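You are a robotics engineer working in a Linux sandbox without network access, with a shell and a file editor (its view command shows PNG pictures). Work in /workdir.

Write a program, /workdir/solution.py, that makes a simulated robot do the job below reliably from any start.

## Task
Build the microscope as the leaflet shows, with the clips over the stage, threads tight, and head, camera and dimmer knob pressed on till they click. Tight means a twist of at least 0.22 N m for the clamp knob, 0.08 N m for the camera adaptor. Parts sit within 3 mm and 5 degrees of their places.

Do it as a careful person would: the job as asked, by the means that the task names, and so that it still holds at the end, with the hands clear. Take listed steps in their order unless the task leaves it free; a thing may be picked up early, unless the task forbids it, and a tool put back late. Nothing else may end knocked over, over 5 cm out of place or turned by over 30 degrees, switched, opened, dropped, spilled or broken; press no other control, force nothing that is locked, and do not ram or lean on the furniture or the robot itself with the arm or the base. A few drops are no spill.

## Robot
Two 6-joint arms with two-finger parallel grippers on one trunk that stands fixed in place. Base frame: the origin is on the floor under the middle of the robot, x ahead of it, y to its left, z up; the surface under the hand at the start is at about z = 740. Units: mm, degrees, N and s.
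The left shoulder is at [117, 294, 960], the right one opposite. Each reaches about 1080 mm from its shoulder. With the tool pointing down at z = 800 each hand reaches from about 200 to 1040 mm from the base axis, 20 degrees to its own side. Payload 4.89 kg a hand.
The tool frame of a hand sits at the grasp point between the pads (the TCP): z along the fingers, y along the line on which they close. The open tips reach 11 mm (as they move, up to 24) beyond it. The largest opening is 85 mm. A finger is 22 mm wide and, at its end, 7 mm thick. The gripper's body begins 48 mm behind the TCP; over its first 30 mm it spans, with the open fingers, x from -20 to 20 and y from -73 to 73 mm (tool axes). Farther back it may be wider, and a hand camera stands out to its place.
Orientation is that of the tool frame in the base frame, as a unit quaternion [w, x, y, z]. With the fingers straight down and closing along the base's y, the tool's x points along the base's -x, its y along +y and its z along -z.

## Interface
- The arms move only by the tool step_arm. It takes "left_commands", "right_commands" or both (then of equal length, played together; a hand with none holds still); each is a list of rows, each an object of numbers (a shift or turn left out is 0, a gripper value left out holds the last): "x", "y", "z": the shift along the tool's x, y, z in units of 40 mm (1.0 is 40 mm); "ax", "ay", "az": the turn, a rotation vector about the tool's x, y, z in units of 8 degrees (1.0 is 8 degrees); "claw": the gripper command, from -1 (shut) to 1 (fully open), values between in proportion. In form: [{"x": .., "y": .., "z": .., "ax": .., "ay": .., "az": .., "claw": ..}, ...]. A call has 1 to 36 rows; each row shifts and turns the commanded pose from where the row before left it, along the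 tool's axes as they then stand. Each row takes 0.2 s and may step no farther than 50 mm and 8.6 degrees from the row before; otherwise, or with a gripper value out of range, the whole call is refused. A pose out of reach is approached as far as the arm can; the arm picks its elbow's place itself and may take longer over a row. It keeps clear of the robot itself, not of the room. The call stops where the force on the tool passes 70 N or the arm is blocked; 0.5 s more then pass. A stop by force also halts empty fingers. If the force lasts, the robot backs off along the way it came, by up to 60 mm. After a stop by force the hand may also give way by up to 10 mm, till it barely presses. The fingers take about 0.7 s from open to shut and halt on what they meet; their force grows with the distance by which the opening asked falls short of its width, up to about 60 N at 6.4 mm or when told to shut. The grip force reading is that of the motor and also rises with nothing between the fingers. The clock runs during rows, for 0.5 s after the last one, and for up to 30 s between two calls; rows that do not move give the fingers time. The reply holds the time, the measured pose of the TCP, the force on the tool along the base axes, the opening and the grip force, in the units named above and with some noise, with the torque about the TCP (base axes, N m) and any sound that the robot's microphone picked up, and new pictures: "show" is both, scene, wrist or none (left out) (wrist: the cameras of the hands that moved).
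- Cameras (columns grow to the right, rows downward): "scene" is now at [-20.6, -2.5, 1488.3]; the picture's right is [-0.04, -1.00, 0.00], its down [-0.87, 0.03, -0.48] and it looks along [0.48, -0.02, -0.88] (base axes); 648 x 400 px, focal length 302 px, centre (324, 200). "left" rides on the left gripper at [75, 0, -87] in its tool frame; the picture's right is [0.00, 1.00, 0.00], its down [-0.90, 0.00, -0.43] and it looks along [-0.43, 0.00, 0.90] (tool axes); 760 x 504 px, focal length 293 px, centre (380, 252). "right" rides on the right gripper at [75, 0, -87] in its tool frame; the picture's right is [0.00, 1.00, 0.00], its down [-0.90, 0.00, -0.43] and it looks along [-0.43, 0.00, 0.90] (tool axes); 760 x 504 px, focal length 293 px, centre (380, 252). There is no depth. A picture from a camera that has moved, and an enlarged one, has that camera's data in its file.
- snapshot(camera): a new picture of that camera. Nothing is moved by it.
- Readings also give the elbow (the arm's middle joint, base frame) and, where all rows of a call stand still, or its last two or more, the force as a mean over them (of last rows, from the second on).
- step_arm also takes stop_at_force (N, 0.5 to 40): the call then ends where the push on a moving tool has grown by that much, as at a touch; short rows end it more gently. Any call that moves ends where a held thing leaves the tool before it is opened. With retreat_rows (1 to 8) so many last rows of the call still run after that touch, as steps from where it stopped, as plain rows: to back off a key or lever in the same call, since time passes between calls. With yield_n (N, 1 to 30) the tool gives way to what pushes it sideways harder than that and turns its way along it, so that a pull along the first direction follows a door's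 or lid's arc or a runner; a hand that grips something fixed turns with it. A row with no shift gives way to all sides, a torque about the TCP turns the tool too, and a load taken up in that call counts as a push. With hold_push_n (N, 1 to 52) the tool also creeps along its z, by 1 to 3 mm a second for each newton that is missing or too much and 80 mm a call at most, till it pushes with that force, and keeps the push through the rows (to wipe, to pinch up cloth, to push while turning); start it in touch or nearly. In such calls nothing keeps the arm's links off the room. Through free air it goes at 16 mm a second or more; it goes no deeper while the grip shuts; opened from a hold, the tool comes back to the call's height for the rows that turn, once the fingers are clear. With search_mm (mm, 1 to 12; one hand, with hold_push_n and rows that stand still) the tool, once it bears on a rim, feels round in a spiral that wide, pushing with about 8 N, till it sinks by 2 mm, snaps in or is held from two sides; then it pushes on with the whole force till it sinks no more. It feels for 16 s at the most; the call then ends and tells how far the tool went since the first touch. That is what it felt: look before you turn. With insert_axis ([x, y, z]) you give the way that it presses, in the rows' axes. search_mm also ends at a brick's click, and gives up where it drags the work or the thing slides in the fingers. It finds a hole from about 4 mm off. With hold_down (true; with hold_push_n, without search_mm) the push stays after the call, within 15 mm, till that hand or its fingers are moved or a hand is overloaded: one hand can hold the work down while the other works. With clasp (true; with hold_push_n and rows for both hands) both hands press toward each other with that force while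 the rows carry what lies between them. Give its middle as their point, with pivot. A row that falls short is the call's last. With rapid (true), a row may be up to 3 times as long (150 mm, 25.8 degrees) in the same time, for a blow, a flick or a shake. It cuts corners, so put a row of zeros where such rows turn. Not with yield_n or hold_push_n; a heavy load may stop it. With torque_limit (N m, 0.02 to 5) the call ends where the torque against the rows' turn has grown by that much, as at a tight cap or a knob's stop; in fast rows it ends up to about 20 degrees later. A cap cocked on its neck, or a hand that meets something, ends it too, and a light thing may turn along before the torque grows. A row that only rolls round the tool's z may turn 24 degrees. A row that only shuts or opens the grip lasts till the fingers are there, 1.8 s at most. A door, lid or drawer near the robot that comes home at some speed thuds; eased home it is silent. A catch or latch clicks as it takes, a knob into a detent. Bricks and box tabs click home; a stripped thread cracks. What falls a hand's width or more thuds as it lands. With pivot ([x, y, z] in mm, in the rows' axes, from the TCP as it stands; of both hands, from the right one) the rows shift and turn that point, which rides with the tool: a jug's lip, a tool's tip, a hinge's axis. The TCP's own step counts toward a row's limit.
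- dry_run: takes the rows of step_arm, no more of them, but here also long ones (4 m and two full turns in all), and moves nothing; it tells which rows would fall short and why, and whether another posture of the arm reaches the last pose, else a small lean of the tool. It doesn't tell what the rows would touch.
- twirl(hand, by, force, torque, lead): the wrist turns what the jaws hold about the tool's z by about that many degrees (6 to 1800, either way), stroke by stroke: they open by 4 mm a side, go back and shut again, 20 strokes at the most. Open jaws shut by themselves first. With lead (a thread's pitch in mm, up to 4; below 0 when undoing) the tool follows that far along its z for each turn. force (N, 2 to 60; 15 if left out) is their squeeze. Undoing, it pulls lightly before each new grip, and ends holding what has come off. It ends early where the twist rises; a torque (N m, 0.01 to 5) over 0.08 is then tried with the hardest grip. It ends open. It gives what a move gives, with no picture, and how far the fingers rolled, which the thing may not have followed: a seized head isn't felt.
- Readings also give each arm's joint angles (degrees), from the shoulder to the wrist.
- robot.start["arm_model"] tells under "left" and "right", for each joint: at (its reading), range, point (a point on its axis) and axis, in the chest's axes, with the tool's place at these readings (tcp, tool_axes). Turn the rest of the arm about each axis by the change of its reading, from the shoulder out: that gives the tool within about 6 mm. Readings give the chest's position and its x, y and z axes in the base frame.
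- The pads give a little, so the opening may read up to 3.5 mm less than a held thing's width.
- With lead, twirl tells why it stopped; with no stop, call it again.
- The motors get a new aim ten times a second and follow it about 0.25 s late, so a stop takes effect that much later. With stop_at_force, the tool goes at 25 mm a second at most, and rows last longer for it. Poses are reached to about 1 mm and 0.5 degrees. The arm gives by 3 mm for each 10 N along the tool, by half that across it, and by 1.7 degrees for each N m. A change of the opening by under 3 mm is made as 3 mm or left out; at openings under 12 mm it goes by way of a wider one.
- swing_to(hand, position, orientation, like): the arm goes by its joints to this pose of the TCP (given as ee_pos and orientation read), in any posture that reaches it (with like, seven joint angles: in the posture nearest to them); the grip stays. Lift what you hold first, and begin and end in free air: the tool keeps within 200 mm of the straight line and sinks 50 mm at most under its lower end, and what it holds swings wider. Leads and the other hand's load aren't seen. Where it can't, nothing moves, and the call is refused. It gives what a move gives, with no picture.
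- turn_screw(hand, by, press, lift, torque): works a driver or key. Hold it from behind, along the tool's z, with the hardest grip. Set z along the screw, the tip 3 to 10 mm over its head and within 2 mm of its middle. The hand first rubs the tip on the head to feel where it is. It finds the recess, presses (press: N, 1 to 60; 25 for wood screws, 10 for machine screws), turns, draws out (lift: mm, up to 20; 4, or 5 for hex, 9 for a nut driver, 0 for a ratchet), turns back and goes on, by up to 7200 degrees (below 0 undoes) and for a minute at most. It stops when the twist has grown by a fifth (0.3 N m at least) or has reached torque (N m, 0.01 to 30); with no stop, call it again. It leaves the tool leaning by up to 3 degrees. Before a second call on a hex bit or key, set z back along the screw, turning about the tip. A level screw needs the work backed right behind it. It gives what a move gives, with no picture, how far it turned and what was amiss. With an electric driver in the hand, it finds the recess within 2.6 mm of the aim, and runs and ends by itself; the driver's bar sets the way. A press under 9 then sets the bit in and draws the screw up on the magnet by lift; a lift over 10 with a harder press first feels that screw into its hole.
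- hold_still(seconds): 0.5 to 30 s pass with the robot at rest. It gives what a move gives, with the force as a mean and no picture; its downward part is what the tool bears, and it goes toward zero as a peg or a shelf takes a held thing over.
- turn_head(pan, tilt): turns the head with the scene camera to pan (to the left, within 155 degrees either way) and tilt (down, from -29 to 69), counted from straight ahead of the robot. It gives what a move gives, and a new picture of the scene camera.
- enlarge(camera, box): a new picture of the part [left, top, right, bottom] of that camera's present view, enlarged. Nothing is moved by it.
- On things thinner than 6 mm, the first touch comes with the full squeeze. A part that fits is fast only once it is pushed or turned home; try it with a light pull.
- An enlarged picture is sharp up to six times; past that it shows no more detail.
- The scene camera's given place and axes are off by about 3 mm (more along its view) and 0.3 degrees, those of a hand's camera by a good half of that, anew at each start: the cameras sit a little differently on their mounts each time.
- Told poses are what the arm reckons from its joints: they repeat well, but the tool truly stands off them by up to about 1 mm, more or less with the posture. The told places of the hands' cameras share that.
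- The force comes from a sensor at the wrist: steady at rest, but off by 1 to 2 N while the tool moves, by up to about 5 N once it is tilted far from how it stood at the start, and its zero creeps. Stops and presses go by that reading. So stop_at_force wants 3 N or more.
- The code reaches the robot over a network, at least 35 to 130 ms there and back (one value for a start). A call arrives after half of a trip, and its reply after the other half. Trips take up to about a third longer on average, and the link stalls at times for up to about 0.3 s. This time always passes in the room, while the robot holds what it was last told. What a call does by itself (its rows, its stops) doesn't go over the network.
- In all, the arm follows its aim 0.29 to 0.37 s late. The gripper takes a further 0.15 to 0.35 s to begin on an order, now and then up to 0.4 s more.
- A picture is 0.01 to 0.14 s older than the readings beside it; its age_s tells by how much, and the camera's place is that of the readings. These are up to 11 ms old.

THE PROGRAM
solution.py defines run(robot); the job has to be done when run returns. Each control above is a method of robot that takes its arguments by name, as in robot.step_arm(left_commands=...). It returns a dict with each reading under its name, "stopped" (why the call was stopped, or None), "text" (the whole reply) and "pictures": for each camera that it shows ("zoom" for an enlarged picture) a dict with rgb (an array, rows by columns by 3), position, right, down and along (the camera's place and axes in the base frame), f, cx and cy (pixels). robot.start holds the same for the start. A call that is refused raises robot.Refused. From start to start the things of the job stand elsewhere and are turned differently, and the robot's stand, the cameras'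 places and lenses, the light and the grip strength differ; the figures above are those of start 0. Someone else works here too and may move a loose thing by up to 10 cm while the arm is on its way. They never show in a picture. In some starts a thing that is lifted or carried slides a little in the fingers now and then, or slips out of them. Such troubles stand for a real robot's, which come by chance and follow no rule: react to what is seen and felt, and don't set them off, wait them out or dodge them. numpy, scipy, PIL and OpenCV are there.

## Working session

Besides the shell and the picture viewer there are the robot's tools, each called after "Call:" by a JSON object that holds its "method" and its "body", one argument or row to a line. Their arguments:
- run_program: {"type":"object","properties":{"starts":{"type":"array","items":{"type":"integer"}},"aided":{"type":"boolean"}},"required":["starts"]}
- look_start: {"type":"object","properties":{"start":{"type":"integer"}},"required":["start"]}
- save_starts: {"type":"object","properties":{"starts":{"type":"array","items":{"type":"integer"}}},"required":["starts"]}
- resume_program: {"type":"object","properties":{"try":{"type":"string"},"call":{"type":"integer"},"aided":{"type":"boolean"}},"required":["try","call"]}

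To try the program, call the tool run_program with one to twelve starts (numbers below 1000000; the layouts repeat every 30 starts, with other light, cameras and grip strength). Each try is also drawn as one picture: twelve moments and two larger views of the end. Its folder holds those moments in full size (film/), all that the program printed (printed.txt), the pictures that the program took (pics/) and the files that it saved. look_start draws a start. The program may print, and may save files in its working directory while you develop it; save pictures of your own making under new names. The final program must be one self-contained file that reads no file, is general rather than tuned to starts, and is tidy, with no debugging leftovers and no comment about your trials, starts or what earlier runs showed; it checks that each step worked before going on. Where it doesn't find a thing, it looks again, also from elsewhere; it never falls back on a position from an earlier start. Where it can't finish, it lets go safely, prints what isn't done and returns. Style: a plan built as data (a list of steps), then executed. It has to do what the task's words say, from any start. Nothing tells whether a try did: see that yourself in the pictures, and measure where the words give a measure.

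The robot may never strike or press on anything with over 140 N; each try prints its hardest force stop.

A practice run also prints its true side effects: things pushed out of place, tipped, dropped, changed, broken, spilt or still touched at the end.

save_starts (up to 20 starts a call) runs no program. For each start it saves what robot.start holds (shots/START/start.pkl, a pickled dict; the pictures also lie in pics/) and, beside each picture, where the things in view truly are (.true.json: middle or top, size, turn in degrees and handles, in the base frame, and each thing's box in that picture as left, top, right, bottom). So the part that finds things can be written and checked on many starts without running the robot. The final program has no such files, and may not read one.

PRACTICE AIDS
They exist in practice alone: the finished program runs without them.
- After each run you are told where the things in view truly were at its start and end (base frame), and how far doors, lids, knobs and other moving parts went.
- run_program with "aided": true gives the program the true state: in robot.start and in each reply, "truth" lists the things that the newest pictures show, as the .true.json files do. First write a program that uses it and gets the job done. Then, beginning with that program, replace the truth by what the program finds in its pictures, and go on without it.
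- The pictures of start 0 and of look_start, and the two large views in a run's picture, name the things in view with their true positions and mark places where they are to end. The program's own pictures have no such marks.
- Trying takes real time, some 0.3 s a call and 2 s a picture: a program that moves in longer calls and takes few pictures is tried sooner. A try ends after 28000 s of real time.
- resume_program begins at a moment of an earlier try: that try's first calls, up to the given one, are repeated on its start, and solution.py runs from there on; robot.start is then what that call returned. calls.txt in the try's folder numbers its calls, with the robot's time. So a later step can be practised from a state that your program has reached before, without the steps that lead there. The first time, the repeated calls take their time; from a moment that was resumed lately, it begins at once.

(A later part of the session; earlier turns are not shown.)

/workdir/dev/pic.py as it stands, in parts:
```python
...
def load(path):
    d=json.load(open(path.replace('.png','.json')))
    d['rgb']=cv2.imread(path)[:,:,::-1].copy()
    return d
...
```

Call:
{"method": "run_program", "body": {
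  "starts": [0],
  "aided": true
}}

```text
start 0: the program ran to its end; ended at 419 s after 201 calls; force stops 1, the hardest at 195 N; side effects: none; picture: runs/006_start0/film.png
truly, at the start (base frame, mm): stage plate middle [235.0, 138.0, 756.0], turned -40.0 degrees; stage clip middle [275.0, 337.0, 752.0], turned -12.0 degrees; stage clip middle [433.0, 148.0, 756.0], turned -145.0 degrees; long spacer middle [256.0, 37.0, 770.0], turned 83.0 degrees; short spacer middle [363.0, 282.0, 758.0], turned 93.0 degrees; ring light middle [467.0, 230.0, 764.0], turned -90.0 degrees; focus arm middle [468.0, 303.0, 768.0], turned -90.0 degrees; column washer middle [215.0, 233.0, 752.0], turned -160.0 degrees; zoom body middle [335.0, 184.0, 787.0], turned -157.0 degrees; eye tube middle [253.0, -288.0, 769.0], turned 129.0 degrees; eyepiece middle [355.0, -93.0, 768.0], turned 174.0 degrees; eye cup middle [434.0, -231.0, 759.0], turned 93.0 degrees; eye tube middle [595.0, -197.0, 769.0], turned -166.0 degrees; eyepiece middle [285.0, -202.0, 768.0], turned -143.0 degrees; eye cup middle [535.0, -272.0, 759.0], turned 157.0 degrees; dimmer knob middle [600.0, -149.0, 757.0], turned 22.0 degrees
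truly, at the end (base frame, mm): stage plate middle [235.0, 139.0, 756.0], turned -39.0 degrees; stage clip middle [275.0, 338.0, 752.0], turned -14.0 degrees; stage clip middle [434.0, 148.0, 756.0], turned -145.0 degrees; long spacer middle [255.0, 37.0, 770.0], turned 83.0 degrees; short spacer middle [363.0, 282.0, 758.0], turned 93.0 degrees; ring light middle [467.0, 230.0, 764.0], turned -90.0 degrees; focus arm middle [468.0, 303.0, 768.0], turned -90.0 degrees; column washer middle [215.0, 233.0, 752.0], turned -160.0 degrees; zoom body middle [337.0, 186.0, 787.0], turned -157.0 degrees; eye tube middle [253.0, -288.0, 769.0], turned 129.0 degrees; eyepiece middle [356.0, -92.0, 768.0], turned 174.0 degrees; eye cup middle [433.0, -231.0, 759.0], turned 94.0 degrees; eye tube middle [595.0, -198.0, 769.0], turned -165.0 degrees; eyepiece middle [285.0, -202.0, 768.0], turned -143.0 degrees; eye cup middle [535.0, -272.0, 759.0], turned 157.0 degrees; dimmer knob middle [600.0, -150.0, 757.0], turned 22.0 degrees
stopped stopped in row 15 (right hand): the force on the tool passed its limit at 195 N (the readings are from after the stop); the commanded pose is now the measured one
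```

```bash
cd /workdir; cat runs/006_start0/log.txt; cat > dev/show2.py <<'EOF'
import sys,pickle,numpy as np,cv2
log=pickle.load(open('/workdir/runs/006_start0/log.pkl','rb'))
names=sys.argv[2].split(',');sc=float(sys.argv[3]);cols=int(sys.argv[4]);crop=int(sys.argv[5])
ims=[l[1]['rgb'][::-1,::-1][:,crop:760-crop] for n in names for l in log if l[0]==n]
while len(ims)%cols: ims.append(ims[0]*0)
im=np.vstack([np.hstack(ims[i:i+cols]) for i in range(0,len(ims),cols)]); im=cv2.resize(im,None,fx=sc,fy=sc,interpolation=cv2.INTER_AREA)
cv2.imwrite(sys.argv[1],im[:,:,::-1])
EOF
python3 dev/show2.py tmp/a.png plate,long,ring,zoom,knob,tube,piece,cup,dimmer,head,camera 0.6 6 128;python3 dev/show2.py tmp/b.png grip,own 0.7 3 0
```

```text
plate (55.5, 57.7) [0.4, 0.4, 0.2]
plate 55.5 [-2.6, 1.1, -3.0]
long (33.9, 58.8) [0.1, -0.4, 0.6]
long 33.9 [-2.7, 0.5, -3.3]
ring (33.9, 58.2) [0.4, -0.1, 0.9]
ring 33.9 [-2.5, 1.1, -2.8]
zoom (54.3, 58.5) [-4.3, -3.3, 29.2]
zoom 54.3 [-3.0, 0.8, -4.8]
knob (33.3, 34.9) [-0.8, 0.3, 4.6]
knob 33.3 [-3.0, 1.2, -2.1]
tube (27.3, 58.6) [-0.4, -0.3, 1.0]
tube 26.7 [0.1, 1.7, -1.9]
piece (25.5, 58.4) [-0.2, -1.6, -0.5]
piece 25.5 [0.6, 2.9, -1.2]
cup (28.8, 7.5) [-0.4, -0.7, 1.2]
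cup 28.8 [0.6, 3.3, -1.4]
dimmer (20.1, 59.8) [0.3, -0.6, -0.2]
dimmer 20.1 [0.8, 2.8, -1.6]
head (39.9, 47.0) [-0.3, -1.5, -0.4]
head 39.9 [0.9, 2.6, -3.9]
camera (35.7, 58.4) [0.1, -0.7, 1.1]
camera 35.7 [0.7, 2.6, -1.6]
```

View /workdir/tmp/a.png

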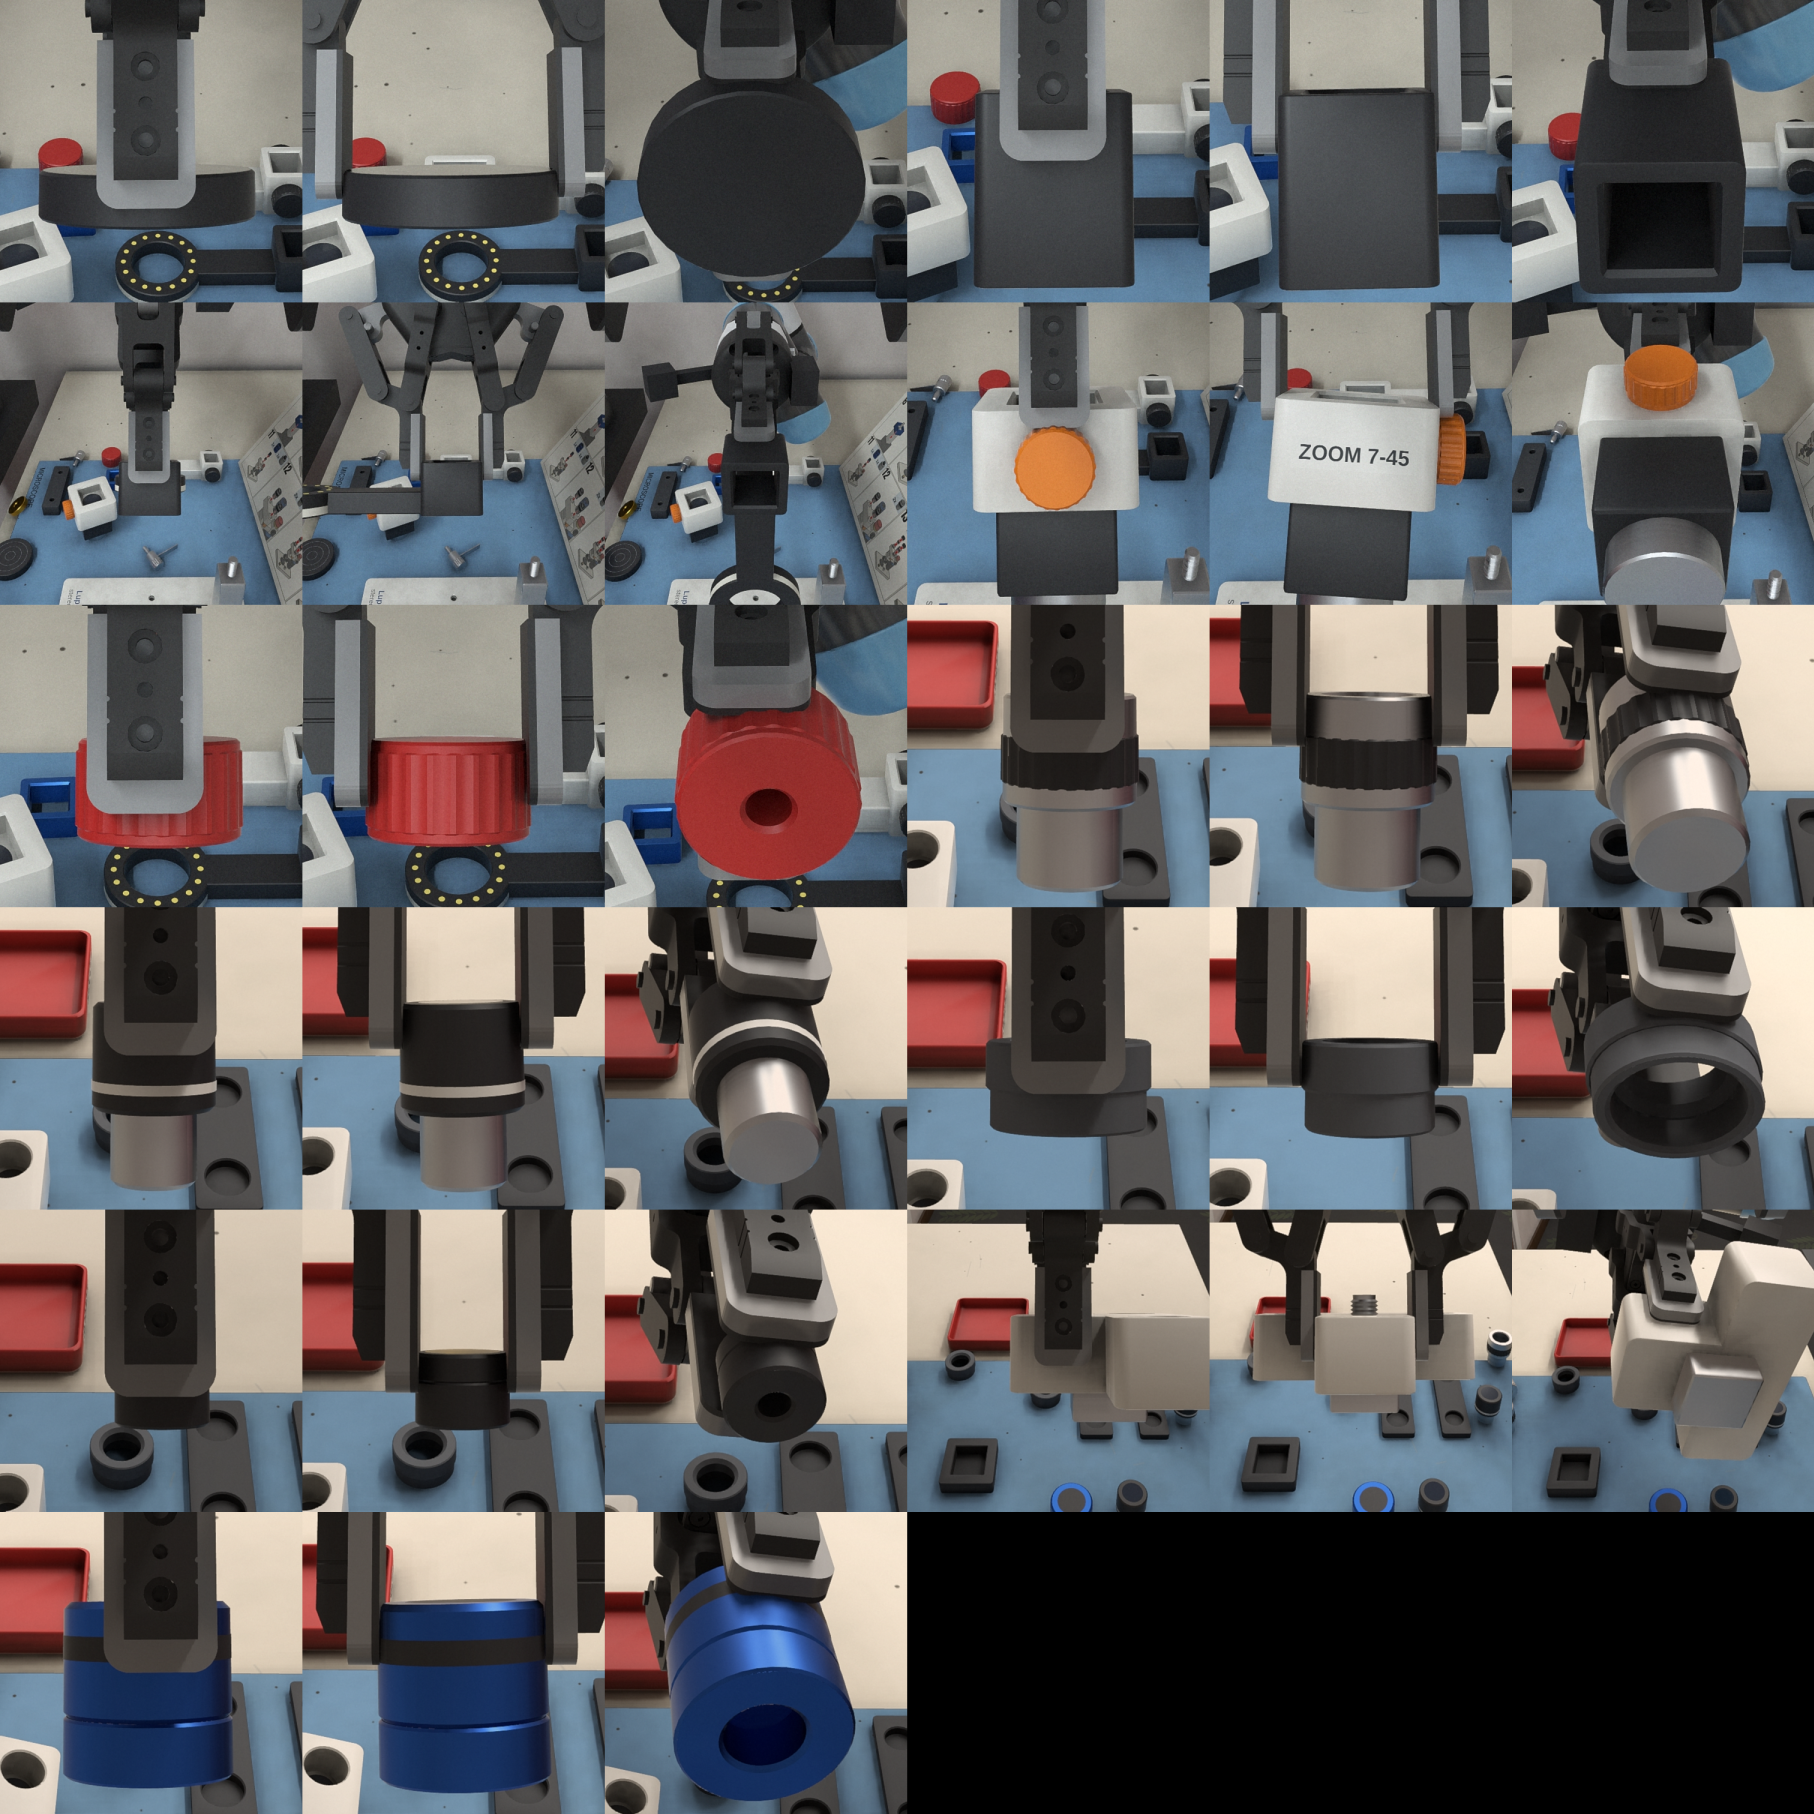

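View /workdir/tmp/b.png

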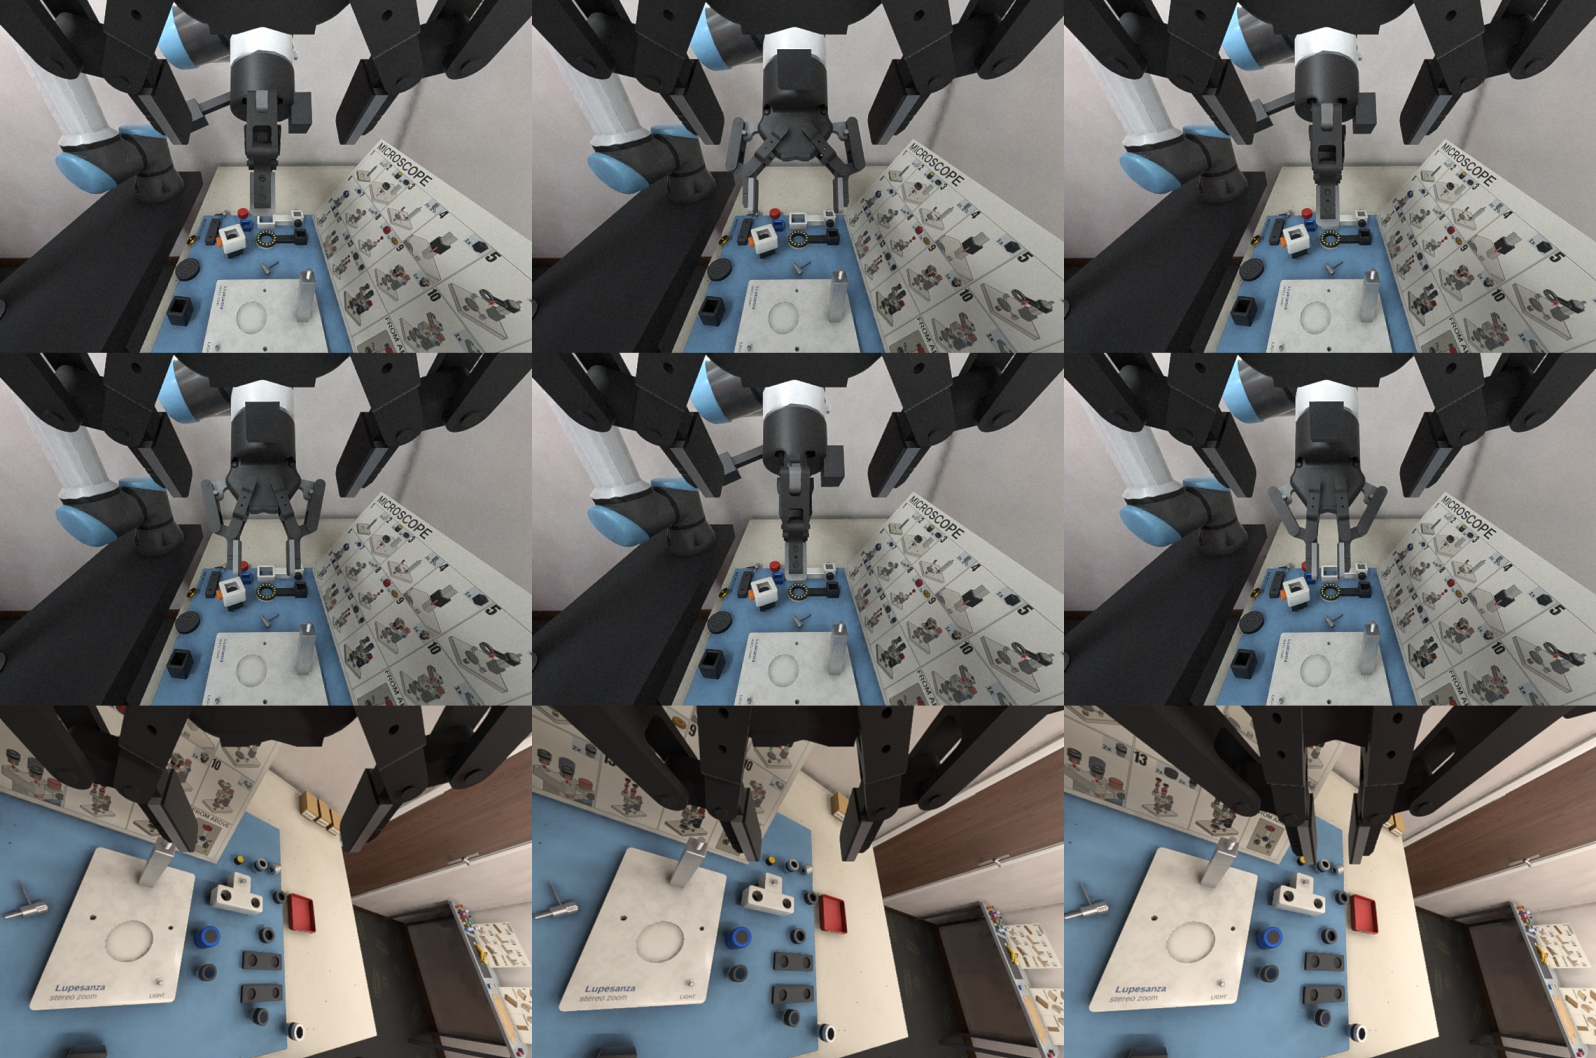

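```bash
cd /workdir; cat > dev/rect.py <<'EOF'
import sys,pickle,numpy as np,cv2
def rect(p,T,ua,va,ur,vr,s,grid=5,o=(0,0,0)):
    U,V=np.meshgrid(np.arange(ur[0],ur[1],1/s),np.arange(vr[0],vr[1],1/s))
    P=U[...,None]*np.array(ua)+V[...,None]*np.array(va)+np.array(o)
    W=P@T[:3,:3].T+T[:3,3]-np.array(p['position'])
    z=W@np.array(p['along']);u=W@np.array(p['right'])/z*p['f']+p['cx']-.5;v=W@np.array(p['down'])/z*p['f']+p['cy']-.5
    im=cv2.remap(np.ascontiguousarray(p['rgb']),u.astype('f4'),v.astype('f4'),cv2.INTER_CUBIC)
    im=(255*(im/255.)**.6).astype('u1')
    ov=im.copy()
    for g in range(-200,200,grid):
        x=int(round((g-ur[0])*s));y=int(round((g-vr[0])*s))
        cv2.line(ov,(x,0),(x,9999),(255,255,0),1);cv2.line(ov,(0,y),(9999,y),(255,255,0),1)
    im=cv2.addWeighted(im,.75,ov,.25,0)
    for g in range(-200,200,grid*2):
        x=int(round((g-ur[0])*s));y=int(round((g-vr[0])*s))
        cv2.putText(im,str(g),(x-8,11),0,.38,(255,0,0),1);cv2.putText(im,str(g),(0,y+4),0,.38,(255,0,0),1)
    return im
EOF
python3 - <<'EOF'
import sys; sys.path.insert(0,'dev')
from rect import *
log=pickle.load(open('/workdir/runs/006_start0/log.pkl','rb'))
g=lambda n:[l for l in log if l[0]==n]
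G=g('grip')
ims=[rect(G[0][1],G[0][2],(1,0,0),(0,0,1),(-70,110),(-160,30),3,10),rect(G[1][1],G[1][2],(0,1,0),(0,0,1),(-90,90),(-160,30),3,10,(-10,0,0)),rect(G[5][1],G[5][2],(0,1,0),(0,0,1),(-90,90),(-160,30),3,10,(-10,0,0))]
a=np.hstack(ims)
l=g('ring')[1];b=rect(l[1],l[2],(0,1,0),(0,0,1),(-90,90),(-70,50),3,10,(-10,0,0))
l=g('head')[0];c=rect(l[1],l[2],(1,0,0),(0,0,1),(-70,110),(-50,70),3,10)
l=g('zoom')[1];d=rect(l[1],l[2],(0,1,0),(0,0,1),(-90,90),(-20,100),3,10,(-20,0,0))
cv2.imwrite('tmp/a.png',np.vstack([a,np.hstack([b,c,d])])[:,:,::-1])
ims=[]
for n in ('tube','piece','cup','dimmer','camera','knob'):
    l=g(n)[1];ims.append(rect(l[1],l[2],(0,1,0),(0,0,1),(-25,25),(5,57),10,5))
cv2.imwrite('tmp/b.png',np.vstack([np.hstack(ims[:3]),np.hstack(ims[3:])])[:,:,::-1])
EOF
```

```text
(no output)
```

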